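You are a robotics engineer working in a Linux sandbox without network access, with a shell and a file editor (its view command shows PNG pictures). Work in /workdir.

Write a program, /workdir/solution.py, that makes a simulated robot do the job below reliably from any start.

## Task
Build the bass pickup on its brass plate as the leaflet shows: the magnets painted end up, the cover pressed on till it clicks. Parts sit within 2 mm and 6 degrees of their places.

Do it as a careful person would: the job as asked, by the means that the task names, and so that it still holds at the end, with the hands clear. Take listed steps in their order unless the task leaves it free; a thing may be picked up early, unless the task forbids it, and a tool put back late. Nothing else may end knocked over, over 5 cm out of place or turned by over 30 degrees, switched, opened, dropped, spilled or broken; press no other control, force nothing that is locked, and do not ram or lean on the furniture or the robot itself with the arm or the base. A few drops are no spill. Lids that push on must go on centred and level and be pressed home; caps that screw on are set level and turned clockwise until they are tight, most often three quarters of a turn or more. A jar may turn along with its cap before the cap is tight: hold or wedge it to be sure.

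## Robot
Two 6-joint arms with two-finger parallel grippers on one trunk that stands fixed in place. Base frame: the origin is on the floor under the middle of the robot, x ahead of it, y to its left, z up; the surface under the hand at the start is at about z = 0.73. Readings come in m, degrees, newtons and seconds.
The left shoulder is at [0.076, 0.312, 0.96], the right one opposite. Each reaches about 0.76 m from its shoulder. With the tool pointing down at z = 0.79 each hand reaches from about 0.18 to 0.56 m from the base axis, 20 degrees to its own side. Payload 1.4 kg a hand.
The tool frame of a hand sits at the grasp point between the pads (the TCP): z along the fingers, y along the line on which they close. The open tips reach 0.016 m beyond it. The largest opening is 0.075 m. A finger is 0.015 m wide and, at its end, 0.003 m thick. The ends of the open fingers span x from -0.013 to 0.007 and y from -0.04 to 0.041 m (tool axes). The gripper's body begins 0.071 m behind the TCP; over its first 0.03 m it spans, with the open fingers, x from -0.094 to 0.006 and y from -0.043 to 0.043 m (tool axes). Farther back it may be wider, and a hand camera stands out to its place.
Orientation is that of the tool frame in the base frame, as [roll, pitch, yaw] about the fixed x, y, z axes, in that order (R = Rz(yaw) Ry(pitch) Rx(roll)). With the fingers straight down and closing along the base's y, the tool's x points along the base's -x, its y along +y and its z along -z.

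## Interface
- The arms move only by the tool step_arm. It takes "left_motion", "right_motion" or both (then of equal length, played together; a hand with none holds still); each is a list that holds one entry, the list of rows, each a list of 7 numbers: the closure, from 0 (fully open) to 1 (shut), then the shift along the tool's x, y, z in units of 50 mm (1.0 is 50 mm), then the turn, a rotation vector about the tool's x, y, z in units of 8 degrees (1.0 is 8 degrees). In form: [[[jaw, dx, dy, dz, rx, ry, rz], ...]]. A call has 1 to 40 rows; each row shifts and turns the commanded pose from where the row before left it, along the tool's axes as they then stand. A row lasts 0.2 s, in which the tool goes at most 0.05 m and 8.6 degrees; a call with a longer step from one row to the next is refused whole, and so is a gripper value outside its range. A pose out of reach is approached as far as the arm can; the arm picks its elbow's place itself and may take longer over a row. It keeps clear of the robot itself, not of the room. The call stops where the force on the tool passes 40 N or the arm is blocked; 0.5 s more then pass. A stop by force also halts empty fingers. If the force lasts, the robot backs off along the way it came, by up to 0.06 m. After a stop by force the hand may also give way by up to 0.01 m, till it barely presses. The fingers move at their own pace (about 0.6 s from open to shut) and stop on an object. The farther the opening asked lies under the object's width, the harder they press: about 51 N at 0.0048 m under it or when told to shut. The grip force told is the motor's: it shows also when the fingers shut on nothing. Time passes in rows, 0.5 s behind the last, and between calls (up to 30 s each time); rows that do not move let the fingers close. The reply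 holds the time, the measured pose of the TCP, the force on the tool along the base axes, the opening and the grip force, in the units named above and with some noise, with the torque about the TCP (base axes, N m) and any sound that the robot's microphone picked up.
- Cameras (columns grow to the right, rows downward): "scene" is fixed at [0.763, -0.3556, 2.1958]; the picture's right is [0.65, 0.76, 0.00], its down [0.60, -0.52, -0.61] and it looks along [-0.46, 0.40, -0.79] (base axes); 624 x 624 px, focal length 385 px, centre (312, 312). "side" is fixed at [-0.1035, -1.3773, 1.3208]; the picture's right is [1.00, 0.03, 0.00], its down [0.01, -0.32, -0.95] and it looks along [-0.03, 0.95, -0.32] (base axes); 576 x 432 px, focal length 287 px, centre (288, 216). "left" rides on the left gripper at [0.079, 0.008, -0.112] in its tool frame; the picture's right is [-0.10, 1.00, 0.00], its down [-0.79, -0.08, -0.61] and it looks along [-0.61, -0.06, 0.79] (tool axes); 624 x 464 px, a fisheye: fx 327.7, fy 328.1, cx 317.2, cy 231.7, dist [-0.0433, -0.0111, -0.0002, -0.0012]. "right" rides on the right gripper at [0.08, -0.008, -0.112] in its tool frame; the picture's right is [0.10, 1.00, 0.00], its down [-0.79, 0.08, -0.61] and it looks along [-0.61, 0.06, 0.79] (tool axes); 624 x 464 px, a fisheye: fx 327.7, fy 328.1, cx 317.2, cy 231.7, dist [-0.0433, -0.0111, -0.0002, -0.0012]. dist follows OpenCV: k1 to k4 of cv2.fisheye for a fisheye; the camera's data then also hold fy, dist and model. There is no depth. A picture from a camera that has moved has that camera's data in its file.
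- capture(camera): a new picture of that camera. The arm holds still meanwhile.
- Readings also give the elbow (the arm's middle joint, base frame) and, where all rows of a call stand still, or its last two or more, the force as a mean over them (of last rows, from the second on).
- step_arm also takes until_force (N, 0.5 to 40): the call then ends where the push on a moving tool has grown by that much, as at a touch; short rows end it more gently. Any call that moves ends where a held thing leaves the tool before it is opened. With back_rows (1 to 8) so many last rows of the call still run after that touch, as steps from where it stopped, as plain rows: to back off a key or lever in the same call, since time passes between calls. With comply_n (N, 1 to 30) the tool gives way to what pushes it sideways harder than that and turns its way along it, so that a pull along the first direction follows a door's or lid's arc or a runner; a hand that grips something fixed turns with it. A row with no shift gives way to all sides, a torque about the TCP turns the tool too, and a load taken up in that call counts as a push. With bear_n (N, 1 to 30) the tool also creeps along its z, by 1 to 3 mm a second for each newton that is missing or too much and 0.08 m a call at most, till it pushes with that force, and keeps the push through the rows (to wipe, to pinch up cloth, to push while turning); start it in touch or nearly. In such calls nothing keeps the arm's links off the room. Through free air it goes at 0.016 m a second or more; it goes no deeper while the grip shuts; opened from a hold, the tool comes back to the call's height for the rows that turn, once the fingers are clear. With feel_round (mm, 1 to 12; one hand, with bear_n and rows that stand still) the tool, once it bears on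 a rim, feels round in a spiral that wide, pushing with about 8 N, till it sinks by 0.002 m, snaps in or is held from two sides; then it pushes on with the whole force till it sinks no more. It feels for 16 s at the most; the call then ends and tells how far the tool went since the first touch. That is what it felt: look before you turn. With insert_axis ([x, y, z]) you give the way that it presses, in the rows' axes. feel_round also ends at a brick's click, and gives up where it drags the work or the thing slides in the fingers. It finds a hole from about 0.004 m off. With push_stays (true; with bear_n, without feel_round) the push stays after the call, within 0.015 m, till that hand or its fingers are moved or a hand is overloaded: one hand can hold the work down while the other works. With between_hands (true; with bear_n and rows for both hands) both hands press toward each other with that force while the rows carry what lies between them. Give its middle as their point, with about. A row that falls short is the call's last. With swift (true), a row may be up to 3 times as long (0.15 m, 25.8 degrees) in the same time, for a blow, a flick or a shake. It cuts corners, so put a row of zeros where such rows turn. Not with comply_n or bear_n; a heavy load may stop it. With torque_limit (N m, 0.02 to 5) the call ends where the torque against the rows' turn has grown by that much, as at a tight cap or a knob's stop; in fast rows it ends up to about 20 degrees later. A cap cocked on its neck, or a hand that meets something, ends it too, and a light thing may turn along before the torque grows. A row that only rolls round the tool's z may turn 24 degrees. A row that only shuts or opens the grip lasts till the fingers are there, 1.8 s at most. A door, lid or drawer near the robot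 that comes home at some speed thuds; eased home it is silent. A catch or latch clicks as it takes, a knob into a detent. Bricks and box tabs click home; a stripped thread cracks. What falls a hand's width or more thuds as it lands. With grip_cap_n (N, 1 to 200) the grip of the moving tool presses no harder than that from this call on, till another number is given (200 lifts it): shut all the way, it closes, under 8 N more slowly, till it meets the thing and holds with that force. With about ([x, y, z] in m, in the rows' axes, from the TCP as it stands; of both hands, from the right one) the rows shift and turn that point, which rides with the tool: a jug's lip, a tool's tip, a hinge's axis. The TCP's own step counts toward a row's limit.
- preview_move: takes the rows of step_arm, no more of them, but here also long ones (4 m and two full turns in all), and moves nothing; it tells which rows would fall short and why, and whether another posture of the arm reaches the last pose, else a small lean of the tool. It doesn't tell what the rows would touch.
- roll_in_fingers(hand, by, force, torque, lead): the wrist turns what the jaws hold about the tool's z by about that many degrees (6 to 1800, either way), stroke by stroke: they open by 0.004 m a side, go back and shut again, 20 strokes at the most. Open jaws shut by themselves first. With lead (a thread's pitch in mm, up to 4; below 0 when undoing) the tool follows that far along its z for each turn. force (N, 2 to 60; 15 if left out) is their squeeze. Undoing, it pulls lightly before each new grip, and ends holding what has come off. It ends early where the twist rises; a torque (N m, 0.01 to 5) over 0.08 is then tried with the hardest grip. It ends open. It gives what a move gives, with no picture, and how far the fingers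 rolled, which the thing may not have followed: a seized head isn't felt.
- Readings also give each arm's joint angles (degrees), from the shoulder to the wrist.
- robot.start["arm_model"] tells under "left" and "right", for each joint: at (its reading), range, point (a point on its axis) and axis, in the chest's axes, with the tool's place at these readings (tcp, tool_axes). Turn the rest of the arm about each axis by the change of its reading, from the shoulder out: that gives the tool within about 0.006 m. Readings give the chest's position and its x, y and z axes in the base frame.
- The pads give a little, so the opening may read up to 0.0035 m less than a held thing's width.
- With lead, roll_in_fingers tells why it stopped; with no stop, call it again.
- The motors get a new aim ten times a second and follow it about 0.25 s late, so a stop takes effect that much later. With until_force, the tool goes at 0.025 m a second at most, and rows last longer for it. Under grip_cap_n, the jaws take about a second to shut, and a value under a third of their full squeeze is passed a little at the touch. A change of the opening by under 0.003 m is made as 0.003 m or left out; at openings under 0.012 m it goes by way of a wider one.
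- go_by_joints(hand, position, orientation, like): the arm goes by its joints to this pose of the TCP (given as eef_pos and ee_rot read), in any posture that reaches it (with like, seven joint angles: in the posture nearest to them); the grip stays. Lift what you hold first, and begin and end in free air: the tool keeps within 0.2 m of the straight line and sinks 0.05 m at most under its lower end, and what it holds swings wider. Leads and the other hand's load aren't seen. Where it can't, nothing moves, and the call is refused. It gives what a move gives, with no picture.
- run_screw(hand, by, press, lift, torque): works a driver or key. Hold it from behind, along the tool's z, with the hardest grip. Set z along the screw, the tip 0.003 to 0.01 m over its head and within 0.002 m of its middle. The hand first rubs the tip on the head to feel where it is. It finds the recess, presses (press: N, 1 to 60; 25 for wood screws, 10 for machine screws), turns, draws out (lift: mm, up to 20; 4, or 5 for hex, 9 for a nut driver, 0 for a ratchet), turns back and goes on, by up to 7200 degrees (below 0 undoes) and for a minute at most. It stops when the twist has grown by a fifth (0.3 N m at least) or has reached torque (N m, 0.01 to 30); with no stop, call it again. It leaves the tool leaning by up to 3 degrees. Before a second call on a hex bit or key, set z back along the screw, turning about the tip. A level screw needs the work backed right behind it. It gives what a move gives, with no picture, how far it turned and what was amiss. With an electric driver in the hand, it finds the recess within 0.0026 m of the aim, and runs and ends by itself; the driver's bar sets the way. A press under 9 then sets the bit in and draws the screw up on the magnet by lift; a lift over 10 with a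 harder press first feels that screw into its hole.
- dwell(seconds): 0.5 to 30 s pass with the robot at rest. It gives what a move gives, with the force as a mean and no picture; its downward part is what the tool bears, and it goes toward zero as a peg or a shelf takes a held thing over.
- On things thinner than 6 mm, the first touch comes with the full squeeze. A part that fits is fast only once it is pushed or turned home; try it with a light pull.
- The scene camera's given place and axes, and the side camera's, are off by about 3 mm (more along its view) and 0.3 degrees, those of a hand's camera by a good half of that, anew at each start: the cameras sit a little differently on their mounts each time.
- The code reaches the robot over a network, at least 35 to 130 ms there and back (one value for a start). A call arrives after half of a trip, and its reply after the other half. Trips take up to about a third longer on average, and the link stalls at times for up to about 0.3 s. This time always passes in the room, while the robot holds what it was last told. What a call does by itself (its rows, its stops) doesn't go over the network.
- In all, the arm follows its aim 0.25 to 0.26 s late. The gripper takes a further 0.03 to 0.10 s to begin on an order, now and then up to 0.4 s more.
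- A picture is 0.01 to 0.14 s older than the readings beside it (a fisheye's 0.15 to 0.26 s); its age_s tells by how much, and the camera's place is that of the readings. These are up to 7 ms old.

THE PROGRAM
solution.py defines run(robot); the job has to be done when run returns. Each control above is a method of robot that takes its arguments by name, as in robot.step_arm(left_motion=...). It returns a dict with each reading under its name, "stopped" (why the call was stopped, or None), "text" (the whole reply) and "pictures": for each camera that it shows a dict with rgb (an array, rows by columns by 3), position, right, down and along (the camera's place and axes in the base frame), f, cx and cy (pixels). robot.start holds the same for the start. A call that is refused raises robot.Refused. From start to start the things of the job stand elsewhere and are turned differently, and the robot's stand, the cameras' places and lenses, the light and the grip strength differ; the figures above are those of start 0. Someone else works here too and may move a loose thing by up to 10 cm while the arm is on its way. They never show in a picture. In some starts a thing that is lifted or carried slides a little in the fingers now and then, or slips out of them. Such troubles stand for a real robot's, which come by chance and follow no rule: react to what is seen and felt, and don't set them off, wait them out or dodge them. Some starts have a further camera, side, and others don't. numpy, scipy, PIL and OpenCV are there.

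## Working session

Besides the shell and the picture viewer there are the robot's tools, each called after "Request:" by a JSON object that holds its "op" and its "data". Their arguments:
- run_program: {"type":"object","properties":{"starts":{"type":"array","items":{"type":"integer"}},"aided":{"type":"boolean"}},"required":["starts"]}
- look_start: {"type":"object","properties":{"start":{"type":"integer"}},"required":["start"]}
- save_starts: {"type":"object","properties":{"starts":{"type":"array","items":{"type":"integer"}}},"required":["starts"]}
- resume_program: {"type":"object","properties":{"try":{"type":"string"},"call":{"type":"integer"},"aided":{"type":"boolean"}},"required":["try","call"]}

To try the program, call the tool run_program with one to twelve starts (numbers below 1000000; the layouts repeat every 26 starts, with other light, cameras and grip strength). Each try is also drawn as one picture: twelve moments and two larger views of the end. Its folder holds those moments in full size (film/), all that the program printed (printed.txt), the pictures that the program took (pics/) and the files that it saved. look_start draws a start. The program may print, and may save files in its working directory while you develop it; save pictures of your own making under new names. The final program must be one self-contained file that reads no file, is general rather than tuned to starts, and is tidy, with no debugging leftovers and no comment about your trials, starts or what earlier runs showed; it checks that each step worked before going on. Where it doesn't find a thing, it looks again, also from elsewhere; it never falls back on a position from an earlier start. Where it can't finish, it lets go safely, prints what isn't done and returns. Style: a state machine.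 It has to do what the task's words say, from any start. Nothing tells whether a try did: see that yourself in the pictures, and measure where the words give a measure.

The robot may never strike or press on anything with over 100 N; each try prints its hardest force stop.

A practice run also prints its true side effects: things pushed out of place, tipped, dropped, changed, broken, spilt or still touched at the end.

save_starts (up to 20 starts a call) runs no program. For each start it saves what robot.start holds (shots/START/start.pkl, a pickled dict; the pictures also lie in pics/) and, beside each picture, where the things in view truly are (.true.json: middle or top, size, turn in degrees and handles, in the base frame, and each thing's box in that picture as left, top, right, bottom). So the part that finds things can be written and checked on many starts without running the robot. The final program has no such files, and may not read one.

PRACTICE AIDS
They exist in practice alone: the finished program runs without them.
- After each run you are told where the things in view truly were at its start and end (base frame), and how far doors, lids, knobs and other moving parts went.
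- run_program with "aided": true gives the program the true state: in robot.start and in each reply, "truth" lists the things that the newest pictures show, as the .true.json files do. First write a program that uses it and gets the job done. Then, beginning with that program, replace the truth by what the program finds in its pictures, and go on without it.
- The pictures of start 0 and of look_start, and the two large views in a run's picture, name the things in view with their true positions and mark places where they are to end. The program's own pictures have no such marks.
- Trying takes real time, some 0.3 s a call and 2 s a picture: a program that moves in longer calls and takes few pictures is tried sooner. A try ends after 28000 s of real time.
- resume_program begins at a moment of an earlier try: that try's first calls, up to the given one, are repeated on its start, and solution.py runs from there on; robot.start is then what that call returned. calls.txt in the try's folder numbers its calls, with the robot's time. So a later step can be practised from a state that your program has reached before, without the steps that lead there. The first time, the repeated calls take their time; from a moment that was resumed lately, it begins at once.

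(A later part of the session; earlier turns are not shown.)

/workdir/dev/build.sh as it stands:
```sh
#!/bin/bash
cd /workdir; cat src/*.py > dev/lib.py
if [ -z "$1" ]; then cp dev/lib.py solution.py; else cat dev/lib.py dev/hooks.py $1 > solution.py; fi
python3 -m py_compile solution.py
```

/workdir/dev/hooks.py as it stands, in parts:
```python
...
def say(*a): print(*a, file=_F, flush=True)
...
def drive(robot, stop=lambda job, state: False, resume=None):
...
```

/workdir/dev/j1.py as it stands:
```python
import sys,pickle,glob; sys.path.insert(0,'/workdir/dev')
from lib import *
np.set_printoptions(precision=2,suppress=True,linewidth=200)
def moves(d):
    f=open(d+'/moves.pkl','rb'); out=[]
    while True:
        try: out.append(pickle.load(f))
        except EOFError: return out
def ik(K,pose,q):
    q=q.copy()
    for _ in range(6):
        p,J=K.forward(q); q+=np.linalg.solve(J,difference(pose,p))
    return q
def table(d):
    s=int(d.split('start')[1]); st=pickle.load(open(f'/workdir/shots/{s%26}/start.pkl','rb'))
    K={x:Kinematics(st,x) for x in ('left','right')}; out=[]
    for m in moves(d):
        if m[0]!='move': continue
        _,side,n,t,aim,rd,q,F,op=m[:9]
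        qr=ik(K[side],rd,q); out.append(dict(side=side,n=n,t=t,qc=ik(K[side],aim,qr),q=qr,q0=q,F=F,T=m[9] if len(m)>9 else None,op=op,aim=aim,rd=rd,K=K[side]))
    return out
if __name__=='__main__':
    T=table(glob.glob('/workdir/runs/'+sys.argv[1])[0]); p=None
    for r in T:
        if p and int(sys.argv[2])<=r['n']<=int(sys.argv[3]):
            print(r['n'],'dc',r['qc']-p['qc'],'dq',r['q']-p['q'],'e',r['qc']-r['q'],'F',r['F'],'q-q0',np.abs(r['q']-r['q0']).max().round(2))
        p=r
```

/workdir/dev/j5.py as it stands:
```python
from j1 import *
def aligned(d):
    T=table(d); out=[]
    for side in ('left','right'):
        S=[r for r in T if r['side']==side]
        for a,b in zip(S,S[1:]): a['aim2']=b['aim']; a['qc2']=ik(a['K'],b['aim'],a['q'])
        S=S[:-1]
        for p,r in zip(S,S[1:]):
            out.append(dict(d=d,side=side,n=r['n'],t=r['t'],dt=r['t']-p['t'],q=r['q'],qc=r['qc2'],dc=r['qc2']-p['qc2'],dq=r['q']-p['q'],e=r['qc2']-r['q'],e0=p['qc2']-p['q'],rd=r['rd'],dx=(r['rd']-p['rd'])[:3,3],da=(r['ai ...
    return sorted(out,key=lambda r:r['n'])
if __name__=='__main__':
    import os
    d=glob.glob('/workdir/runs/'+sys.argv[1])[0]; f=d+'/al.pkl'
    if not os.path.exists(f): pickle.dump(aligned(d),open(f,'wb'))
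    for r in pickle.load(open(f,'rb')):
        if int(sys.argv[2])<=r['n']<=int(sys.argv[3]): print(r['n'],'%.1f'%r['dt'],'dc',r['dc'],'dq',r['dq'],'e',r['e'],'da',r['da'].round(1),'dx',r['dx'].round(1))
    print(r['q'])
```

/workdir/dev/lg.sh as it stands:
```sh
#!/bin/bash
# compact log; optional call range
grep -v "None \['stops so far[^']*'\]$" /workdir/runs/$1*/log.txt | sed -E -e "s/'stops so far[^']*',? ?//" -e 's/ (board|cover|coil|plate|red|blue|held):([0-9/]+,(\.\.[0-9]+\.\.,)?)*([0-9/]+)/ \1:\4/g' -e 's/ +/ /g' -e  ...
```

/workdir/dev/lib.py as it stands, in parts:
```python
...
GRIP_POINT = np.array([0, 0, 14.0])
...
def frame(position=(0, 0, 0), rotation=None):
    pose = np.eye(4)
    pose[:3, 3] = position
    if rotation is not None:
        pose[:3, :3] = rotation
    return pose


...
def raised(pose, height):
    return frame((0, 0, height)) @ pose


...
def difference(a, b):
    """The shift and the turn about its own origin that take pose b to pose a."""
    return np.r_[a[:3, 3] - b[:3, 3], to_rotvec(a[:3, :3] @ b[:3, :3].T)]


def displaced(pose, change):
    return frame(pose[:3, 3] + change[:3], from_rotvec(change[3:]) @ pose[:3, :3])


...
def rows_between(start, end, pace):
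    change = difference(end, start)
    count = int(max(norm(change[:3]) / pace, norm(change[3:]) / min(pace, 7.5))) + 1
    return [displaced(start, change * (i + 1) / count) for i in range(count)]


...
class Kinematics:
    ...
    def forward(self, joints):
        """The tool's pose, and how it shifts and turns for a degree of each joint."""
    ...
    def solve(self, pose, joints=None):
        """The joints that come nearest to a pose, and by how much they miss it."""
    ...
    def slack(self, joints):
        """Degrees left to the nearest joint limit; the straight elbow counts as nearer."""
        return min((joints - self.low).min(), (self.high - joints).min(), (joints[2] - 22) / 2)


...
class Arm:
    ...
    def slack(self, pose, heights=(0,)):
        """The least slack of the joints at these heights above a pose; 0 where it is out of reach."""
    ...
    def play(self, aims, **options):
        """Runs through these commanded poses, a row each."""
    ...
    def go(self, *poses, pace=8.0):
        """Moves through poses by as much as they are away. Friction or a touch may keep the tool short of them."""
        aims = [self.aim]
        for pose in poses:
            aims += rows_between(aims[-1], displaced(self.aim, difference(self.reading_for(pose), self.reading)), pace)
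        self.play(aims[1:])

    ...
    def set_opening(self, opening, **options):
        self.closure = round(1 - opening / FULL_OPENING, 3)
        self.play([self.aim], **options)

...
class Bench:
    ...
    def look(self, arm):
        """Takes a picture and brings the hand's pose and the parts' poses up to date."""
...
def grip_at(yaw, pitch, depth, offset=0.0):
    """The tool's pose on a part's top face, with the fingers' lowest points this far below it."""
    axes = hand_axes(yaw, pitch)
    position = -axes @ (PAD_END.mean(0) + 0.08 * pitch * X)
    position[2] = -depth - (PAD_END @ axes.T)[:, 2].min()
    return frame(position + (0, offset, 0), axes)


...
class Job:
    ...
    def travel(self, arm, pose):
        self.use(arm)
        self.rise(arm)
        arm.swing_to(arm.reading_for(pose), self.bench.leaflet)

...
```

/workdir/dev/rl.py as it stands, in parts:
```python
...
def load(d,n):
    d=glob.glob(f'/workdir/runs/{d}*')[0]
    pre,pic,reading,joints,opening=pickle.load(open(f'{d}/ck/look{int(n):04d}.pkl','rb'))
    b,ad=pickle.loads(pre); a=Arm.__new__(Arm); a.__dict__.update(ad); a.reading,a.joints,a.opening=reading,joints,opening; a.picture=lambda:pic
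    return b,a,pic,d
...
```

```bash
cd /workdir/dev; python3 j5.py 015_start0 1019 1062 | cut -c1-220; cat j6.py
```

```text
1020 2.2 dc [ 0.82 -0.75  5.2  -3.9   1.32 -0.08] dq [ 0.81 -0.43  5.05 -3.59  0.95 -0.2 ] e [ 0.74 -1.08  2.08 -1.11  1.99  0.18] da [ -8.7   0.4 -17.4] dx [-10.    1.  -19.7]
1021 1.1 dc [ 0.  0. -0. -0. -0.  0.] dq [ 0.04  0.06 -0.09  0.07  0.1   0.02] e [ 0.7  -1.13  2.17 -1.18  1.89  0.16] da [0. 0. 0.] dx [-0.1  0.1 -0.2]
1023 0.9 dc [-0.05 -0.54  0.82 -0.64  0.18  0.13] dq [ 0.07 -0.49  1.14 -1.03  0.1   0.05] e [ 0.58 -1.18  1.84 -0.79  1.97  0.24] da [ 0.4 -0.9  1.1] dx [-0.3  0.3 -0.6]
1024 0.9 dc [-0.11 -0.22  0.08  0.04  0.11  0.09] dq [-0.05 -0.18 -0.01  0.29  0.18  0.  ] e [ 0.51 -1.22  1.93 -1.04  1.9   0.33] da [ 0.6 -1.1  1.6] dx [-0.1 -1.1  1.4]
1025 0.8 dc [-0.07 -0.07  0.04 -0.14 -0.02  0.09] dq [-0.04 -0.23  0.52 -0.53  0.27  0.33] e [ 0.48 -1.07  1.46 -0.65  1.61  0.09] da [ 0.8 -0.3  0.6] dx [ 0.5 -0.9 -0.3]
1026 0.8 dc [-0.05  0.04 -0.24  0.19 -0.2  -0.13] dq [-0.05 -0.03 -0.29  0.33 -0.12  0.04] e [ 0.48 -0.99  1.5  -0.8   1.53 -0.08] da [0.4 0.3 0.8] dx [0.2 0.  1.6]
1027 1.0 dc [ 0.  0. -0.  0.  0.  0.] dq [-0.    0.02 -0.08  0.06 -0.   -0.  ] e [ 0.48 -1.    1.58 -0.86  1.53 -0.08] da [0. 0. 0.] dx [0.1 0.  0.2]
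1029 0.9 dc [-0.14  0.2  -0.19  0.06 -0.23 -0.23] dq [-0.04 -0.02 -0.05 -0.02 -0.07 -0.08] e [ 0.38 -0.78  1.43 -0.78  1.37 -0.23] da [ 0.6 -0.6 -0.8] dx [0.5 0.  0.5]
1030 0.8 dc [-0.12  0.22 -0.18  0.1  -0.18 -0.17] dq [-0.08  0.01 -0.06 -0.04 -0.2  -0.54] e [ 0.34 -0.57  1.31 -0.64  1.38  0.14] da [ 0.3 -0.6 -1.1] dx [0.9 0.  0.4]
1031 0.7 dc [-0.06  0.24 -0.18  0.16 -0.05  0.2 ] dq [-0.08 -0.    0.06 -0.08 -0.1   0.46] e [ 0.36 -0.33  1.06 -0.39  1.43 -0.12] da [-0.3 -0.6 -1.4] dx [-0.1 -0.4 -0.2]
1032 0.9 dc [-0.01  0.23 -0.2   0.2   0.03 -0.12] dq [ 0.01  0.49 -0.67  0.66 -0.05 -0.2 ] e [ 0.34 -0.59  1.53 -0.86  1.51 -0.04] da [-0.3 -0.3 -1.2] dx [-0.7 -0.1 -1.6]
1033 1.0 dc [-0.  0.  0. -0. -0.  0.] dq [ 0.02  0.   -0.07  0.06  0.01  0.02] e [ 0.32 -0.59  1.6  -0.92  1.5  -0.06] da [0. 0. 0.] dx [0.  0.2 0.3]
1035 0.9 dc [-0.07 -0.15  0.59 -0.6   0.06  0.03] dq [-0.04  0.1  -0.1  -0.08  0.05  0.  ] e [ 0.29 -0.85  2.29 -1.44  1.52 -0.03] da [ 0.3 -0.8 -1.1] dx [ 0.7 -0.2 -0.4]
1036 0.8 dc [-0.05 -0.23  0.67 -0.55  0.03  0.03] dq [-0.11 -0.03  0.07 -0.19 -0.03 -0.11] e [ 0.34 -1.05  2.89 -1.8   1.58  0.11] da [-0.2 -0.7 -0.8] dx [ 1.  -0.6  0.1]
1037 0.7 dc [ 0.02 -0.2   0.6  -0.4   0.05  0.1 ] dq [-0.    0.11  0.37 -0.48 -0.   -0.  ] e [ 0.37 -1.36  3.12 -1.72  1.63  0.21] da [-0.9 -0.3 -0.9] dx [-0.2 -0.1 -2.5]
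1038 0.8 dc [ 0.03 -0.27  0.34 -0.06  0.05  0.11] dq [-0.04 -0.9   1.65 -1.27  0.07  0.28] e [ 0.44 -0.74  1.81 -0.51  1.61  0.04] da [-0.7 -0.2  0.8] dx [-0.4 -0.7  0.8]
1039 2.6 dc [ 0.09  2.1   0.07 -1.67  0.01 -0.11] dq [ 0.11  0.74 -0.31 -0.34 -0.05  0.32] e [ 0.41  0.62  2.19 -1.84  1.66 -0.39] da [ -0.4   0.6 -18.1] dx [-0.1  1.4 -4.9]
1040 1.0 dc [-0.  0. -0. -0. -0.  0.] dq [-0.   -0.   -0.09  0.09 -0.   -0.  ] e [ 0.41  0.62  2.28 -1.94  1.66 -0.39] da [0. 0. 0.] dx [0.1 0.  0.4]
1042 2.1 dc [-0.92 -1.42  3.61 -3.14 -2.78 -0.53] dq [-0.79 -1.32  4.25 -4.23 -2.61 -0.46] e [ 0.28  0.52  1.64 -0.84  1.5  -0.46] da [-1.1 -1.4 -0.9] dx [-0.4 -0.4 -4.1]
1043 1.0 dc [-0. -0.  0. -0. -0.  0.] dq [ 0.03 -0.06  0.09 -0.1   0.03 -0.03] e [ 0.25  0.58  1.55 -0.75  1.46 -0.43] da [0. 0. 0.] dx [0.  0.2 0.1]
1045 3.5 dc [-2.69 -2.74  6.91 -6.41 -7.74 -1.18] dq [-2.75 -2.11  5.79 -5.43 -8.11 -1.42] e [ 0.32 -0.05  2.67 -1.73  1.83 -0.18] da [-1.  -4.4  2.5] dx [-0.3 -4.3  2.4]
1046 1.1 dc [ 0. -0. -0.  0.  0. -0.] dq [ 0.02 -0.1   0.19 -0.21  0.06  0.09] e [ 0.29  0.05  2.48 -1.52  1.77 -0.27] da [0. 0. 0.] dx [0.  0.1 0.1]
1048 1.5 dc [  3.52   1.9  -10.75  11.53  10.51   1.82] dq [ 3.34  2.24 -9.34 10.22 10.33  1.41] e [ 0.47 -0.29  1.08 -0.21  1.95  0.13] da [ 2.5  5.2 18.5] dx [-0.6  3.1  8.9]
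1049 1.3 dc [ -4.43  -4.44  13.2  -13.51 -13.63  -1.51] dq [ -4.28  -3.87  12.78 -13.36 -12.74  -1.15] e [ 0.32 -0.87  1.49 -0.36  1.06 -0.23] da [-1.  -4.5 -2.7] dx [-0.3 -5.8 -5.8]
1050 1.1 dc [-0.  0. -0.  0.  0. -0.] dq [-0.01  0.1  -0.19  0.21 -0.06 -0.08] e [ 0.33 -0.97  1.69 -0.57  1.12 -0.14] da [0. 0. 0.] dx [ 0.   0.  -0.1]
1052 0.9 dc [-0.12 -0.36  0.38 -0.3  -0.75 -0.05] dq [-0.25 -0.27  0.55 -0.02 -1.19 -0.27] e [ 0.45 -1.06  1.52 -0.85  1.55  0.08] da [-0.3  0.8  2.4] dx [-2.3  0.   1.1]
1053 0.7 dc [ 0.05 -0.15 -0.01 -0.27  0.07  0.13] dq [ 0.09 -0.1  -0.07 -0.18  0.05  0.07] e [ 0.41 -1.11  1.58 -0.94  1.58  0.13] da [1.3 0.8 1.6] dx [0.9 1.1 1.4]
1054 0.8 dc [-0.01 -0.09  0.05 -0.16  0.04  0.09] dq [-0.03  0.08 -0.26  0.1  -0.08 -0.04] e [ 0.43 -1.28  1.89 -1.19  1.7   0.26] da [0.6 0.  0.7] dx [0.8 0.2 0.6]
1055 1.1 dc [-0.  0. -0. -0. -0. -0.] dq [-0.02  0.03 -0.09  0.07 -0.01 -0.02] e [ 0.45 -1.31  1.98 -1.26  1.7   0.28] da [0. 0. 0.] dx [ 0.2 -0.1  0.1]
1057 2.7 dc [ 0.04  1.92  1.02 -3.12  0.1   0.01] dq [ 0.13  0.02  1.22 -2.78  0.05  1.22] e [ 0.36  0.59  1.78 -1.61  1.75 -0.93] da [  0.2   0.2 -19.2] dx [ 2.2  2.3 -3.4]
1058 1.0 dc [-0. -0.  0. -0. -0.  0.] dq [ 0.01 -0.   -0.02  0.01  0.    0.01] e [ 0.35  0.6   1.8  -1.62  1.75 -0.94] da [0. 0. 0.] dx [0.  0.1 0.1]
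1060 1.7 dc [-0.04 -2.12 -1.13  3.42 -0.1  -0.01] dq [-0.09 -0.28 -0.51  2.24 -0.13 -0.64] e [ 0.4  -1.24  1.18 -0.44  1.78 -0.32] da [-0.2 -0.2 21.2] dx [-3.9 -2.1  2.8]
1061 0.9 dc [ 0.05 -0.27  0.54 -0.83 -0.06 -0.33] dq [ 0.01 -0.27  0.36 -0.53  0.22 -0.43] e [ 0.44 -1.24  1.37 -0.73  1.5  -0.22] da [0.9 0.8 0.6] dx [ 1.4 -0.2  0.9]
1062 1.1 dc [ 0.  0.  0. -0.  0. -0.] dq [-0.    0.01 -0.05  0.04 -0.   -0.  ] e [ 0.44 -1.25  1.42 -0.78  1.5  -0.22] da [0. 0. 0.] dx [0.1 0.  0.1]
[ 0.73 57.01 69.89 49.43 66.35 97.09]
import pickle,glob,re,numpy as np
from numpy.linalg import norm
np.set_printoptions(precision=2,suppress=True,linewidth=200)
def free(d):
    R=pickle.load(open(d+'/al.pkl','rb'))
    st=[(int(l.split()[1]),l.split()[3]) for l in open(d+'/log.txt') if l.startswith('STATE')]
    for r in R:
        r['state']=[s for n,s in st if n<r['n']][-1]
    return [r for r in R if r['state'] in ('approach','carry','survey','inspect') or r['state']=='grasp' and r['op']>22.5 and r['op']<40 or r['state']=='insert_magnet' and np.abs(r['e']).max()<1.2 and np.abs(r['e0']).max()<1.2]
if __name__=='__main__':
  for d in sorted(glob.glob('/workdir/runs/015*')):
    R=free(d)
    for side in ('left','right'):
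        S=[r for r in R if r['side']==side and r['state']!='survey' and r['rd'][2,3]<850]
        if len(S)<60: continue
        print(d[-7:],side,len(S))
        for sg in (1,-1):
            print('  ',sg,' | '.join('%5.2f±%.2f'%(np.median(v),1.48*np.median(np.abs(v-np.median(v)))) for j in range(6) for v in [np.array([r['e'][j] for r in S if 0.5<r['dq'][j]*sg<8] or [0])]))
        st=[r for r in S if np.abs(r['dc']).max()<0.01]
        print('   still',len(st),np.sqrt(np.mean([r['dq']**2 for r in st],0)),np.percentile([norm(r['dx']) for r in st],[25,50,75,90]))
```

```bash
cd /workdir; dev/lg.sh 015_start0 565 584 | cut -c1-330; (cd dev; python3 j5.py 015_start0 570 580 | cut -c1-220); echo; dev/lg.sh 015_start9 325 338 | cut -c1-330;  (cd dev; python3 j5.py 015_start9 326 337 | cut -c1-220); sed -n '570,580p' runs/015_start0/calls.txt | cut -c1-250
```

```text
 look 565 l ok corr [-0.22 -0.91 0.07 -0.03 0.02 -0.23] op 8.0 board:278/287 held:14/14 coil:81/106 plate:31/55 load red(-13.2 -9.4 26.8 y-0.1 t0.6) [-1.76 -0.01 10.58] 
 OFF red [1.36 4.71] [-1.35 0.15 4.71] t0.6
STATE 565 t595 release 
 look 569 l ok corr [-0.28 1.09 -0.96 0.03 0.06 0.03] op 16.0 board:277/283 coil:86/112 plate:30/55 
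 OFF red [0.12 0. ] [0.06 -0.1 0. ] t0.0
STATE 569 t598 choose 
 parts plate(-0.4 4.0 2.6 y-0.1 t0.0) cover(-8.5 -229.3 12.3 y86.7 t12.4) coil(10.5 -0.1 16.6 y0.1 t0.0)* coil(-11.9 0.1 16.6 y0.0 t0.0)* leaflet 185.9 magnets 8
STATE 569 t598 approach right red(24.0 83.0 19.5 y-0.0 t0.0) pitch -24 open 24 spin 120 lean 13 
 look 575 r ok corr [-6.53 -3.47 0.5 -0.15 -0.21 0.16] op 23.2 board:326/328 coil:112/114 
 look 578 r ok corr [-2.96 -1.72 -0.38 0.02 0.08 0.06] op 23.2 board:303/305 coil:124/124 plate:23/32 
STATE 578 t619 grasp 
 TEXT 579 stopped in row 1 (right hand): the force on the tool passed its limit at 40 N (the readings are from after the stop); the commanded pose is now the measured one ['stopped in row 1 (right hand): the force on the tool passed its limit at 40 N (the readings are from after the stop); the commanded pose is now the measured 
STATE 579 t620 recover !! 1 stopped in row 1 (right hand): the force on the tool passed its limit at 40 N (the readings are from after the stop); the commanded pose is now the measured one
STATE 580 t621 choose 
 parts plate(-0.4 4.0 2.6 y-0.1 t0.0) cover(-8.5 -229.3 12.3 y86.7 t12.4) coil(10.8 -0.1 16.6 y0.2 t0.0)* coil(-11.9 -0.1 16.6 y0.0 t0.0)* leaflet 185.9 magnets 8
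STATE 580 t621 approach right red(24.1 83.1 19.5 y0.0 t0.0) pitch 36 open 24 spin 0 lean -13 
 look 584 r ok corr [-0.02 3.76 0.37 0. -0.21 -0.03] op 23.2 board:191/209 coil:53/53 
570 3.5 dc [ 0.01 -0.87 -0.6   1.47  0.01  0.  ] dq [-0.12 -1.01 -0.46  1.37  0.01 -0.03] e [ 0.17 -0.29 -0.55  0.52  0.08  0.16] da [-0.2  0.   9.5] dx [ 0.8  1.  10.3]
571 4.2 dc [-48.63 -45.31  51.27  41.85 -10.97 -20.67] dq [-48.42 -45.33  50.67  42.43 -10.7  -20.76] e [-0.04 -0.27  0.06 -0.06 -0.19  0.25] da [-248.1  410.3   77.1] dx [-248.2  408.5   81.7]
572 98.4 dc [  51.57   60.61  -81.06   -5.7    20.16 -104.36] dq [  50.86   61.26  -82.59   -4.68   20.13 -104.59] e [ 0.19 -1.07  1.83 -1.01  0.07 -0.09] da [281.5 383.5 -64.3] dx [281.4 380.2 -65.4]
573 0.9 dc [ 0.  0. -0.  0.  0.  0.] dq [ 0.06  0.73 -2.53  1.23 -0.04  0.19] e [ 0.13 -1.8   4.36 -2.24  0.11 -0.28] da [0. 0. 0.] dx [1.7 2.6 5.3]
574 1.1 dc [-0. -0.  0. -0. -0.  0.] dq [ 0.   -0.   -0.02  0.02  0.    0.  ] e [ 0.13 -1.8   4.38 -2.26  0.11 -0.28] da [0. 0. 0.] dx [0.  0.  0.1]
576 1.7 dc [-0.11  4.8  -2.61 -1.77 -0.07 -0.35] dq [-0.08  4.78 -2.15 -1.54  0.01 -0.08] e [ 0.1  -1.79  3.91 -2.48  0.03 -0.56] da [  3.2   1.9 -31.6] dx [  1.1  -0.1 -34.5]
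577 1.0 dc [ 0. -0.  0. -0.  0.  0.] dq [ 0.    0.    0.01 -0.02  0.   -0.  ] e [ 0.1  -1.8   3.9  -2.47  0.03 -0.56] da [0. 0. 0.] dx [ 0.   0.  -0.1]
579 1.1 dc [ 0.58  2.62 -3.36  2.74  2.91  0.76] dq [0.67 0.83 0.54 0.28 2.94 0.2 ] e [ 0. -0.  0. -0. -0. -0.] da [-3.  -4.5 -6.1] dx [-4.1 -4.  -6.7]
580 1.0 dc [ 0.19 -8.93 14.77 -5.81  0.1   0.17] dq [-0.02 -8.62 13.99 -5.02 -0.96  0.12] e [ 0.21 -0.31  0.78 -0.78  1.05  0.05] da [-10.6  -8.   14.4] dx [-11.   -7.9  12.9]
[ 0.73 57.01 69.89 49.43 66.35 97.09]

 look 327 r ok corr [0.61 -0.91 -0.14 -0.04 0.02 -0.14] op 8.2 board:254/254 held:12/14 cover:191/202 coil:47/61 plate:63/63 load red(-9.8 -10.6 27.9 y-20.4 t0.9) [1.46 -0.06 8.81] 
 OFF red [0.93 5.76] [0.9 -0.25 5.76] t0.9
STATE 327 t347 release 
 look 331 r ok corr [-0.01 0.96 -0.72 0.05 0. 0.07] op 15.1 board:255/255 cover:197/203 coil:50/56 plate:62/64 
 OFF red [0.36 -0. ] [0.35 -0.03 -0. ] t0.0
STATE 331 t351 choose 
 parts plate(0.5 -0.4 2.6 y0.0 t0.0) cover(-52.2 -135.0 16.1 y3.0 t0.1) coil(11.9 -0.8 16.6 y-0.2 t0.0)* coil(-10.7 -0.9 16.6 y0.4 t0.0)* leaflet 168.6 magnets 8
STATE 331 t351 approach right red(24.0 179.0 19.5 y-0.0 t0.0) pitch -24 open 24 spin -40 lean -13 
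 look 335 r ok corr [-13.16 -15.9 -14.36 -2.09 1.39 0.1 ] op 23.1 board:324/344 
 TEXT 336 stopped in row 2 (right hand): the force on the tool passed its limit at 40 N (the readings are from after the stop); the commanded pose is now the measured one ['stopped in row 2 (right hand): the force on the tool passed its limit at 40 N (the readings are from after the stop); the commanded pose is now the measured 
STATE 336 t359 recover !! 1 stopped in row 2 (right hand): the force on the tool passed its limit at 40 N (the readings are from after the stop); the commanded pose is now the measured one
STATE 337 t360 choose 
 parts plate(0.5 -0.4 2.6 y0.0 t0.0) cover(-52.2 -135.0 16.1 y3.0 t0.1) coil(11.9 -0.8 16.6 y-0.2 t0.0)* coil(-10.7 -0.9 16.6 y0.4 t0.0)* leaflet 168.6 magnets 8
STATE 337 t360 approach right red(24.4 179.2 19.5 y-0.0 t0.0) pitch 36 open 24 spin 0 lean -13 
326 1.1 dc [ 0.  0. -0.  0.  0.  0.] dq [-0.02  0.07 -0.15  0.18 -0.02  0.02] e [ 0.3  -0.22  1.21 -0.92  0.75  0.2 ] da [0. 0. 0.] dx [ 0.  -0.1  0. ]
328 1.1 dc [-0. -0.  0. -0. -0. -0.] dq [ 0.07  0.01  0.09 -0.16  0.24  0.21] e [ 0.22 -0.23  1.11 -0.76  0.51 -0.01] da [0. 0. 0.] dx [0. 0. 0.]
329 1.6 dc [-0.06 -2.48 -0.81  3.28  0.02 -0.04] dq [ 0.16 -1.65 -0.65  3.02  0.05  0.11] e [-0.   -1.06  0.95 -0.5   0.48 -0.17] da [ 0.3 -0.5 22.1] dx [-2.5 -0.5 15.3]
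330 1.1 dc [ 0.  0. -0.  0. -0.  0.] dq [ 0.    0.04 -0.06  0.01  0.    0.  ] e [-0.   -1.1   1.01 -0.51  0.48 -0.17] da [0. 0. 0.] dx [ 0.1  0.1 -0.1]
332 4.6 dc [ 12.08  21.12 -45.87  11.98  -0.56 -30.5 ] dq [ 12.    22.06 -49.79  13.06   0.2  -30.29] e [ 0.08 -2.04  4.93 -1.6  -0.28 -0.37] da [ 34.  192.5  27.4] dx [ 39.7 195.3  38.3]
333 1.0 dc [ 0. -0.  0. -0.  0.  0.] dq [ 0.05  0.98 -0.81  1.48 -0.09  0.09] e [ 0.03 -3.03  5.74 -3.07 -0.18 -0.46] da [0. 0. 0.] dx [-3.5 -3.2 -7.3]
334 1.1 dc [ 0. -0. -0.  0.  0.  0.] dq [0.02 0.15 2.17 0.16 0.05 0.08] e [ 0.01 -3.17  3.57 -3.23 -0.23 -0.54] da [0. 0. 0.] dx [ -5.6  -6.7 -13.4]
336 1.8 dc [-0.04  4.58 -1.47  4.63  0.85  0.34] dq [-0.03  1.41  2.11  1.39  0.62 -0.2 ] e [ 0. -0.  0. -0. -0.  0.] da [-13.2 -20.3 -39.8] dx [ -9.5 -14.5 -24.7]
337 1.0 dc [-0.01 -0.86 -2.15  3.02  0.   -0.  ] dq [ 0.01 -0.56 -2.92  4.05 -0.24  0.03] e [-0.02 -0.3   0.77 -1.03  0.24 -0.04] da [-0.1 -0.2 17.1] dx [-1.7 -1.  17. ]
[ 10.64  47.61  92.17  30.37  63.54 103.21]
570 602.0 s step_arm
571 606.2 s step_arm
572 614.4 s step_arm
573 615.3 s step_arm
574 616.4 s dwell
575 616.4 s capture
576 618.1 s step_arm
577 619.1 s dwell
578 619.2 s capture
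579 620.2 s step_arm
580 621.2 s step_arm
```

```bash
cd /workdir/dev; cat j1.py | head -20; cat > /tmp/q.py <<'E'
import sys; sys.path.insert(0,'/workdir/dev')
from j1 import *
for d,a,b in (('015_start0',571,580),('015_start9',331,337)):
    for m in moves('/workdir/runs/'+d):
        if m[0]=='move' and a<=m[2]<=b and m[1]=='right': print(m[2],m[6],m[5][:3,3].round(0),m[7])
st=pickle.load(open('/workdir/shots/0/start.pkl','rb')); print(st['arm_model']['right'])
# elbow angle vs force readings over all runs
R=[(m[6][2],norm(m[7])) for d in glob.glob('/workdir/runs/015*') for m in moves(d) if m[0]=='move']
R=np.array(R)
for lo,hi in ((0,25),(25,30),(30,35),(35,40),(40,45),(45,50),(50,60),(60,80),(80,150)):
    s=R[(R[:,0]>=lo)&(R[:,0]<hi),1]
    if len(s): print(lo,hi,len(s),np.percentile(s,[50,90,99,100]))
E
python3 /tmp/q.py
```

```text
import sys,pickle,glob; sys.path.insert(0,'/workdir/dev')
from lib import *
np.set_printoptions(precision=2,suppress=True,linewidth=200)
def moves(d):
    f=open(d+'/moves.pkl','rb'); out=[]
    while True:
        try: out.append(pickle.load(f))
        except EOFError: return out
def ik(K,pose,q):
    q=q.copy()
    for _ in range(6):
        p,J=K.forward(q); q+=np.linalg.solve(J,difference(pose,p))
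    return q
def table(d):
    s=int(d.split('start')[1]); st=pickle.load(open(f'/workdir/shots/{s%26}/start.pkl','rb'))
    K={x:Kinematics(st,x) for x in ('left','right')}; out=[]
    for m in moves(d):
        if m[0]!='move': continue
        _,side,n,t,aim,rd,q,F,op=m[:9]
        qr=ik(K[side],rd,q); out.append(dict(side=side,n=n,t=t,qc=ik(K[side],aim,qr),q=qr,q0=q,F=F,T=m[9] if len(m)>9 else None,op=op,aim=aim,rd=rd,K=K[side]))
572 [  43.6   73.8   31.9   58.3  111.4 -111.9] [563.  42. 824.] [ 4.7  4.3 -0.4]
573 [  43.6   74.4   29.7   59.4  111.4 -111.8] [565.  45. 829.] [-2.  -2.6 -0.1]
574 [  43.6   74.4   29.7   59.4  111.4 -111.8] [565.  45. 829.] [-2.1 -2.1  0. ]
576 [  43.6   79.5   26.9   58.2  111.4 -111.8] [566.  45. 795.] [-0.3 -0.5 -0.4]
577 [  43.6   79.5   26.9   58.2  111.4 -111.8] [566.  45. 795.] [-0.1  0.  -0.2]
579 [  44.3   80.5   27.2   58.6  114.4 -111.6] [562.  41. 788.] [-2.  -0.8 -0.1]
580 [  44.2   71.5   41.8   53.2  113.4 -111.6] [551.  33. 801.] [ 3.7  5.4 -1.5]
332 [  50.7   75.5   26.9   62.   111.5 -108.7] [516. 100. 830.] [-2.2 -4.   0.5]
333 [  50.8   76.6   26.    63.5  111.5 -108.6] [513.  97. 822.] [-2.7 -3.2  0.3]
334 [  50.8   76.6   28.5   63.5  111.5 -108.6] [507.  91. 809.] [ -9.4 -11.8  -0.7]
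336 [  50.8   78.5   29.6   65.4  112.2 -108.7] [498.  76. 784.] [2.3 2.8 0.4]
337 [  50.8   77.5   27.5   69.1  111.9 -108.7] [496.  75. 801.] [-5.4 -7.9  0.4]
{'at': [32.25, 18.0, 0.0, 81.33, 80.28, 90.27, 32.81], 'range': [[-148.0, 173.0], [-88.0, 118.0], [0.0, 0.0], [2.0, 175.0], [-88.0, 88.0], [2.0, 178.0], [-118.0, 118.0]], 'point': [[0.06, -0.3, -0.0409], [0.0769, -0.2893, 0.0], [0.0769, -0.2893, 0.0], [0.1459, -0.2458, 0.2511], [0.3586, -0.1116, 0.2706], [0.3924, -0.0902, 0.1968], [0.3593, -0.1113, 0.1613]], 'axis': [[0.0, 0.0, 1.0], [-0.5336, 0.8457, 0.0], [0.0, 0.0, 0.0], [-0.5336, 0.8457, 0.0], [-0.5336, 0.8457, 0.0], [-0.8457, -0.5336, -0.0069], [0.0083, -0.0003, -1.0]], 'slides': [False, False, False, False, False, False, False], 'tcp': [0.3164, -0.1109, 0.0299], 'tool_axes': [[-0.9999, 0.0097, -0.0083], [0.0097, 1.0, -0.0002], [0.0083, -0.0003, -1.0]]}
25 30 11 [ 3.65  9.58 14.55 15.1 ]
30 35 18 [4.52 6.66 7.83 8.02]
35 40 20 [3.58 7.08 8.61 8.79]
40 45 62 [2.5  7.46 8.17 8.27]
45 50 126 [1.83 6.13 7.41 7.45]
50 60 550 [2.11 5.42 7.35 9.18]
60 80 1730 [ 1.63  5.   19.21 29.54]
80 150 1282 [ 1.3   3.67  7.34 10.25]
```

```bash
cd /workdir; cat > dev/r5.py <<'E'
def run(robot):
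    job = drive(robot, lambda job, state: state.__name__ == 'choose')
    rng = np.random.default_rng(1)
    key = int(round(abs(robot.start['left_eef_pos'][0]) * 1e4)) % 4
    opts = []
    for arm in job.arms:
        for pitch in ((-20, -16, -8), (36, 28, 42), (10, 20, 0), (28, 36, 20))[key]:
            for yaw in range(-90, 91, 30):
                pose = frame((0, 0, 45)) @ grip_at(yaw, pitch, 0)
                opts.append((min(arm.slack(pose, (0, 20)), 14) - 0.01 * len(opts), len(opts), arm, pose, yaw, pitch))
    _, _, arm, pose, yaw, pitch = max(opts)
    job.travel(arm, pose); arm.set_opening(20); job.bench.look(arm); arm.go(pose); job.bench.look(arm)
    say('POSTURE', arm.side, yaw, pitch, arm.joints)
    base = arm.aim; K = arm.kinematics; out = []
    for name, h, m, n in (('A', 12, 1.0, 3), ('B', 12, 1.0, 8), ('C', 14, 2.0, 3), ('D', 12, 1.0, 1)):
        for i in range(7):
            aim = displaced(base, np.r_[rng.uniform(-2, 2, 3), rng.uniform(-.5, .5, 3)])
            q = K.solve(aim, arm.joints)[0]
            w = np.linalg.solve(K.forward(q)[1], np.r_[0, 0, h, 0, 0, 0])
            w = np.where(np.abs(w) > 0.4, np.sign(w), 1) * np.maximum(np.abs(w), m)
            wind = displaced(aim, K.forward(q)[1] @ w)
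            ch = difference(aim, wind)
            arm.play(rows_between(arm.aim, wind, 12) + [wind] + [displaced(wind, ch * (k + 1) / n) for k in range(n)])
            rec = [name, arm.aim, arm.reading]
            job.bench.look(arm); rec += [arm.reading, arm.pose]
            arm.play([raised(arm.aim, -2 * k) for k in (1, 2, 3, 4)])
            job.bench.look(arm); rec += [arm.aim, arm.reading, arm.pose, arm.joints, w]
            out.append(rec); _pk.dump((out, arm.world), open('rep.pkl', 'wb'))
E
dev/build.sh dev/r5.py; python3 - <<'E'
import pickle
for s in range(0,28):
    st=pickle.load(open(f'/workdir/shots/{s}/start.pkl','rb')); print(s,int(round(abs(st['left_eef_pos'][0])*1e4))%4,end=' | ')
E
```

```text
0 3 | 1 0 | 2 3 | 3 1 | 4 3 | 5 2 | 6 0 | 7 1 | 8 2 | 9 1 | 10 1 | 11 3 | 12 2 | 13 2 | 14 0 | 15 0 | 16 2 | 17 3 | 18 3 | 19 1 | 20 0 | 21 3 | 22 2 | 23 1 | 24 2 | 25 1 | 26 0 | 27 0 | 
```

Request:
{"op": "run_program", "data": {"starts": [1,11,9,12], "aided": true}}

```text
start 1: the program crashed; ended at 115 s after 106 calls; force stops 0; side effects: none; picture: runs/016_start1/film.png
truly, at the start (base frame, m): wound coil middle [0.604, -0.11, 0.744], turned -164.0 degrees; wound coil middle [0.483, -0.239, 0.737], turned 26.0 degrees; blue pole magnet middle [0.524, 0.147, 0.748], turned -90.0 degrees; red pole magnet middle [0.524, 0.179, 0.749], turned -90.0 degrees; red pole magnet middle [0.476, 0.115, 0.749], turned -90.0 degrees; blue pole magnet middle [0.476, 0.179, 0.748], turned -90.0 degrees; blue pole magnet middle [0.524, 0.115, 0.748], turned -90.0 degrees; red pole magnet middle [0.524, 0.083, 0.749], turned -90.0 degrees; red pole magnet middle [0.476, 0.147, 0.749], turned -90.0 degrees; blue pole magnet middle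 [0.476, 0.083, 0.748], turned -90.0 degrees; black pickup cover middle [0.488, -0.121, 0.747], turned -64.0 degrees; pickup kit board middle [0.5, 0.0, 0.738], turned -90.0 degrees; brass pickup plate middle [0.5, 0.0, 0.743], turned -90.0 degrees; yellow band t-shirt middle [0.605, 0.464, 0.765], its own corners (two of the hem, then the upper outer ends) [[0.6, 0.383, 0.732], [0.582, 0.459, 0.731], [0.703, 0.48, 0.731], [0.532, 0.403, 0.733]], the middle of its top edge [0.658, 0.556, 0.732], 17% lying open
truly, at the end (base frame, m): wound coil middle [0.604, -0.11, 0.744], turned -164.0 degrees; wound coil middle [0.483, -0.239, 0.737], turned 26.0 degrees; blue pole magnet middle [0.524, 0.147, 0.748], turned -90.0 degrees; red pole magnet middle [0.524, 0.179, 0.749], turned -90.0 degrees; red pole magnet middle [0.476, 0.115, 0.749], turned -90.0 degrees; blue pole magnet middle [0.476, 0.179, 0.748], turned -90.0 degrees; blue pole magnet middle [0.524, 0.115, 0.748], turned -90.0 degrees; red pole magnet middle [0.524, 0.083, 0.749], turned -90.0 degrees; red pole magnet middle [0.476, 0.147, 0.749], turned -90.0 degrees; blue pole magnet middle [0.476, 0.083, 0.748], turned -90.0 degrees; black pickup cover middle [0.488, -0.121, 0.747], turned -64.0 degrees; brass pickup plate middle [0.5, 0.0, 0.743], turned -90.0 degrees; pickup kit board middle [0.5, 0.0, 0.738], turned -90.0 degrees; pickup leaflet middle [0.799, 0.041, 0.863], turned -86.0 degrees; yellow band t-shirt middle [0.605, 0.464, 0.765], its own corners (two of the hem, then the upper outer ends) [[0.6, 0.383, 0.732], [0.582, 0.459, 0.731], [0.703, 0.48, 0.731], [0.532, 0.403, 0.733]], the middle of its top edge [0.658, 0.556, 0.732], 17% lying open; red scrap dish middle [0.505, -0.048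, 0.39], turned -90.0 degrees
Traceback (most recent call last):
  File "solution.py", line 1596, in run
    arm.play(rows_between(arm.aim, wind, 12) + [wind] + [displaced(wind, ch * (k + 1) / n) for k in range(n)])
    ~~~~~~~~^^^^^^^^^^^^^^^^^^^^^^^^^^^^^^^^^^^^^^^^^^^^^^^^^^^^^^^^^^^^^^^^^^^^^^^^^^^^^^^^^^^^^^^^^^^^^^^^^^
  File "solution.py", line 579, in play
    raise Setback(reply["stopped"] or "a pose was out of reach")
<run_path>.Setback: a pose was out of reach

start 11: the program ran to its end; ended at 193 s after 189 calls; force stops 0; side effects: none; picture: runs/016_start11/film.png
truly, at the start (base frame, m): wound coil middle [0.449, 0.131, 0.744], turned -108.0 degrees; wound coil middle [0.588, -0.166, 0.746], turned 70.0 degrees; blue pole magnet middle [0.526, 0.179, 0.748], turned -90.0 degrees; red pole magnet middle [0.526, 0.147, 0.749], turned -90.0 degrees; black pickup cover middle [0.482, -0.197, 0.747], turned 105.0 degrees; brass pickup plate middle [0.55, 0.0, 0.743], turned -90.0 degrees; pickup kit board middle [0.55, 0.0, 0.738], turned -90.0 degrees
truly, at the end (base frame, m): wound coil middle [0.449, 0.131, 0.744], turned -108.0 degrees; wound coil middle [0.588, -0.166, 0.746], turned 70.0 degrees; blue pole magnet middle [0.574, 0.147, 0.748], turned -90.0 degrees; red pole magnet middle [0.574, 0.179, 0.749], turned -90.0 degrees; red pole magnet middle [0.526, 0.115, 0.749], turned -90.0 degrees; blue pole magnet middle [0.526, 0.179, 0.748], turned -90.0 degrees; blue pole magnet middle [0.574, 0.115, 0.748], turned -90.0 degrees; red pole magnet middle [0.574, 0.083, 0.749], turned -90.0 degrees; red pole magnet middle [0.526, 0.147, 0.749], turned -90.0 degrees; blue pole magnet middle [0.526, 0.083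, 0.748], turned -90.0 degrees; black pickup cover middle [0.482, -0.197, 0.747], turned 105.0 degrees; brass pickup plate middle [0.55, 0.0, 0.743], turned -90.0 degrees; pickup kit board middle [0.55, 0.0, 0.738], turned -90.0 degrees; pickup leaflet middle [0.83, 0.095, 0.863], turned -82.0 degrees; yellow band t-shirt middle [0.655, 0.464, 0.765], its own corners (two of the hem, then the upper outer ends) [[0.65, 0.383, 0.732], [0.632, 0.459, 0.731], [0.753, 0.48, 0.731], [0.582, 0.403, 0.733]], the middle of its top edge [0.708, 0.556, 0.732], 17% lying open; care case middle [0.845, -0.11, 0.546], turned -90.0 degrees

start 9: the program ran to its end; ended at 196 s after 189 calls; force stops 0; side effects: none; picture: runs/016_start9/film.png
truly, at the start (base frame, m): wound coil middle [0.586, -0.285, 0.746], turned -61.0 degrees; wound coil middle [0.51, -0.235, 0.746], turned -95.0 degrees; blue pole magnet middle [0.524, 0.047, 0.748], turned -90.0 degrees; red pole magnet middle [0.524, 0.079, 0.749], turned -90.0 degrees; red pole magnet middle [0.476, 0.015, 0.749], turned -90.0 degrees; blue pole magnet middle [0.476, 0.079, 0.748], turned -90.0 degrees; red pole magnet middle [0.524, -0.017, 0.749], turned -90.0 degrees; red pole magnet middle [0.476, 0.047, 0.749], turned -90.0 degrees; blue pole magnet middle [0.476, -0.017, 0.748], turned -90.0 degrees; black pickup cover middle [0.448, -0.235, 0.747], turned -87.0 degrees; brass pickup plate middle [0.5, -0.1, 0.743], turned -90.0 degrees; pickup kit board middle [0.5, -0.1, 0.738], turned -90.0 degrees; yellow band t-shirt middle [0.605, 0.364, 0.765], its own corners (two of the hem, then the upper outer ends) [[0.6, 0.283, 0.732], [0.582, 0.359, 0.731], [0.703, 0.38, 0.731], [0.532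, 0.303, 0.733]], the middle of its top edge [0.658, 0.456, 0.732], 17% lying open
truly, at the end (base frame, m): wound coil middle [0.586, -0.285, 0.746], turned -61.0 degrees; wound coil middle [0.51, -0.235, 0.746], turned -95.0 degrees; blue pole magnet middle [0.524, 0.047, 0.748], turned -90.0 degrees; red pole magnet middle [0.524, 0.079, 0.749], turned -90.0 degrees; red pole magnet middle [0.476, 0.015, 0.749], turned -90.0 degrees; blue pole magnet middle [0.476, 0.079, 0.748], turned -90.0 degrees; blue pole magnet middle [0.524, 0.015, 0.748], turned -90.0 degrees; red pole magnet middle [0.524, -0.017, 0.749], turned -90.0 degrees; red pole magnet middle [0.476, 0.047, 0.749], turned -90.0 degrees; blue pole magnet middle [0.476, -0.017, 0.748], turned -90.0 degrees; black pickup cover middle [0.448, -0.235, 0.747], turned -87.0 degrees; brass pickup plate middle [0.5, -0.1, 0.743], turned -90.0 degrees; pickup kit board middle [0.5, -0.1, 0.738], turned -90.0 degrees; pickup leaflet middle [0.783, -0.081, 0.863], turned -98.0 degrees; yellow band t-shirt middle [0.605, 0.364, 0.765], its own corners (two of the hem, then the upper outer ends) [[0.6, 0.283, 0.732], [0.582, 0.359, 0.731], [0.703, 0.38, 0.731], [0.532, 0.303, 0.733]], the middle of its top edge [0.658, 0.456, 0.732], 17% lying open; red scrap dish middle [0.505, -0.148, 0.39], turned -90.0 degrees

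start 12: the program ran to its end; ended at 200 s after 188 calls; force stops 0; side effects: none; picture: runs/016_start12/film.png
truly, at the start (base frame, m): wound coil middle [0.56, 0.084, 0.746], turned -84.0 degrees; wound coil middle [0.531, -0.07, 0.746], turned -156.0 degrees; blue pole magnet middle [0.524, 0.197, 0.748], turned -90.0 degrees; red pole magnet middle [0.524, 0.229, 0.749], turned -90.0 degrees; red pole magnet middle [0.476, 0.165, 0.749], turned -90.0 degrees; blue pole magnet middle [0.476, 0.229, 0.748], turned -90.0 degrees; red pole magnet middle [0.524, 0.133, 0.749], turned -90.0 degrees; red pole magnet middle [0.476, 0.197, 0.749], turned -90.0 degrees; blue pole magnet middle [0.476, 0.133, 0.748], turned -90.0 degrees; black pickup cover middle [0.448, -0.085, 0.747], turned -87.0 degrees; pickup kit board middle [0.5, 0.05, 0.738], turned -90.0 degrees; brass pickup plate middle [0.5, 0.05, 0.743], turned -90.0 degrees; yellow band t-shirt middle [0.605, 0.514, 0.765], its own corners (two of the hem, then the upper outer ends) [[0.601, 0.433, 0.732], [0.582, 0.509, 0.731], [0.703, 0.53, 0.731], [0.532, 0.453, 0.733]], the middle of its top edge [0.658, 0.606, 0.732], 17% lying open
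truly, at the end (base frame, m): wound coil middle [0.56, 0.084, 0.746], turned -84.0 degrees; wound coil middle [0.531, -0.07, 0.746], turned -156.0 degrees; blue pole magnet middle [0.524, 0.197, 0.748], turned -90.0 degrees; red pole magnet middle [0.524, 0.229, 0.749], turned -90.0 degrees; red pole magnet middle [0.476, 0.165, 0.749], turned -90.0 degrees; blue pole magnet middle [0.476, 0.229, 0.748], turned -90.0 degrees; blue pole magnet middle [0.524, 0.165, 0.748], turned -90.0 degrees; red pole magnet middle [0.524, 0.133, 0.749], turned -90.0 degrees; red pole magnet middle [0.476, 0.197, 0.749], turned -90.0 degrees; blue pole magnet middle [0.476, 0.133, 0.748], turned -90.0 degrees; black pickup cover middle [0.448, -0.085, 0.747], turned -87.0 degrees; brass pickup plate middle [0.5, 0.05, 0.743], turned -90.0 degrees; pickup kit board middle [0.5, 0.05, 0.738], turned -90.0 degrees; pickup leaflet middle [0.788, 0.079, 0.863], turned -94.0 degrees; orange cloth middle [0.669, -0.364, 0.749], its own corners [[0.575, -0.398, 0.731], [0.646, -0.443, 0.731], [0.696, -0.329, 0.753], [0.62, -0.337, 0.731]], 22% lying open; order board middle [0.495, -0.41, 0.539], turned -90.0 degrees
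```

```bash
cd /workdir; grep -h -E "POSTURE|TEXT" runs/016*/log.txt | cut -c1-300; cat > dev/k1.py <<'E'
import sys,pickle,glob; sys.path.insert(0,'/workdir/dev')
from lib import *
np.set_printoptions(precision=2,suppress=True,linewidth=200)
G=frame(GRIP_POINT)
for d in sorted(glob.glob('/workdir/runs/016*')):
    out,W=pickle.load(open(d+'/rep.pkl','rb')); print(d[-7:],'w',out[0][-1])
    for name in 'ABCD':
        S=[r for r in out if r[0]==name]
        if len(S)<3: continue
        r1=np.array([difference(r[3]@G,r[1]@G) for r in S]); t1=np.array([difference(W@r[4]@G,r[1]@G) for r in S])
        r2=np.array([difference(r[6]@G,r[5]@G) for r in S]); t2=np.array([difference(W@r[7]@G,r[5]@G) for r in S])
        print(' ',name,'read sd',r1.std(0,ddof=1)[:3],'true sd',t1.std(0,ddof=1),'| after sd',t2.std(0,ddof=1)[:3],'descent mean',(t2-t1).mean(0)[:3],'sd',(t2-t1).std(0,ddof=1)[:3])
E
python3 dev/k1.py
```

```text
POSTURE right -90 -20 [ 23.5  56.8  67.6  48.5  70.5 116.9]
   TEXT 106 None ['right hand out of reach, approached as far as the arm can: row 3 (row 3: joint 6 at its end (1 is at the shoulder); short by 0.011 m and 1.0 degrees)']
POSTURE right 0 28 [ 35.6  62.8  49.8  41.9 108.5  30.8]
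POSTURE left -90 20 [ 28.   59.5  54.7  58.4  73.4 -62.9]
POSTURE right -60 36 [ 33.6  52.3  70.8  54.3 124.4  96.2]
_start1 w [ 1.   -1.16 -1.    1.83  1.    1.  ]
  A read sd [1.18 0.6  1.6 ] true sd [1.14 0.58 1.66 0.09 0.19 0.14] | after sd [0.87 0.64 1.01] descent mean [ 0.49 -0.78  0.62] sd [0.63 0.86 1.94]
  B read sd [0.81 0.85 0.9 ] true sd [0.87 0.86 0.88 0.08 0.16 0.17] | after sd [0.51 0.45 0.75] descent mean [ 0.43 -0.56  0.96] sd [0.84 0.69 0.37]
start11 w [ 1.   -1.   -1.43  2.11  1.    1.  ]
  A read sd [0.27 0.85 1.45] true sd [0.37 0.89 1.52 0.19 0.14 0.18] | after sd [0.44 0.77 0.77] descent mean [ 0.35 -0.44  1.87] sd [0.5  0.5  1.27]
  B read sd [0.6  0.55 0.72] true sd [0.63 0.62 0.7  0.14 0.19 0.13] | after sd [0.9  0.52 0.6 ] descent mean [ 0.42 -0.21  1.02] sd [0.69 0.28 0.99]
  C read sd [0.74 0.52 1.07] true sd [0.73 0.41 1.02 0.16 0.18 0.08] | after sd [0.58 0.65 1.25] descent mean [-0.43 -0.59 -0.36] sd [0.74 0.53 1.57]
  D read sd [0.47 0.86 1.11] true sd [0.46 0.93 1.1  0.06 0.18 0.1 ] | after sd [0.5  0.46 0.53] descent mean [ 0.48 -1.48 -0.18] sd [0.67 0.91 1.39]
start12 w [ 1.   -1.   -1.34  2.08  1.    1.  ]
  A read sd [0.89 0.41 1.19] true sd [0.85 0.42 1.22 0.13 0.14 0.08] | after sd [0.52 0.47 0.83] descent mean [ 0.12  0.56 -0.65] sd [0.44 0.45 1.11]
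  B read sd [0.52 0.48 0.66] true sd [0.46 0.42 0.68 0.11 0.13 0.07] | after sd [0.59 0.47 0.68] descent mean [0.64 0.43 0.17] sd [0.6  0.42 0.96]
  C read sd [0.28 0.47 0.84] true sd [0.27 0.43 0.93 0.2  0.17 0.08] | after sd [0.5  0.39 0.6 ] descent mean [0.42 0.13 0.8 ] sd [0.52 0.33 1.25]
  D read sd [1.01 0.52 0.95] true sd [1.03 0.55 0.99 0.12 0.16 0.06] | after sd [0.57 0.44 0.7 ] descent mean [0.7  1.22 0.38] sd [0.76 0.48 0.99]
_start9 w [ 1.   -1.03 -1.    2.    1.    1.  ]
  A read sd [1.03 0.81 0.83] true sd [0.87 0.75 0.89 0.17 0.14 0.07] | after sd [0.65 0.49 0.51] descent mean [ 0.43 -1.06  0.97] sd [0.71 0.45 0.93]
  B read sd [0.63 0.53 0.94] true sd [0.57 0.52 0.88 0.15 0.16 0.15] | after sd [0.44 0.67 0.71] descent mean [ 0.33 -0.27  0.19] sd [0.62 0.39 0.55]
  C read sd [0.84 0.99 1.74] true sd [0.82 0.84 1.78 0.12 0.23 0.16] | after sd [0.89 0.64 0.69] descent mean [ 0.15 -0.49  0.31] sd [0.93 0.88 1.78]
  D read sd [1.07 1.01 0.82] true sd [1.03 0.95 0.88 0.12 0.13 0.08] | after sd [0.44 0.22 1.23] descent mean [ 0.08 -0.99 -0.06] sd [1.09 1.01 1.55]
```

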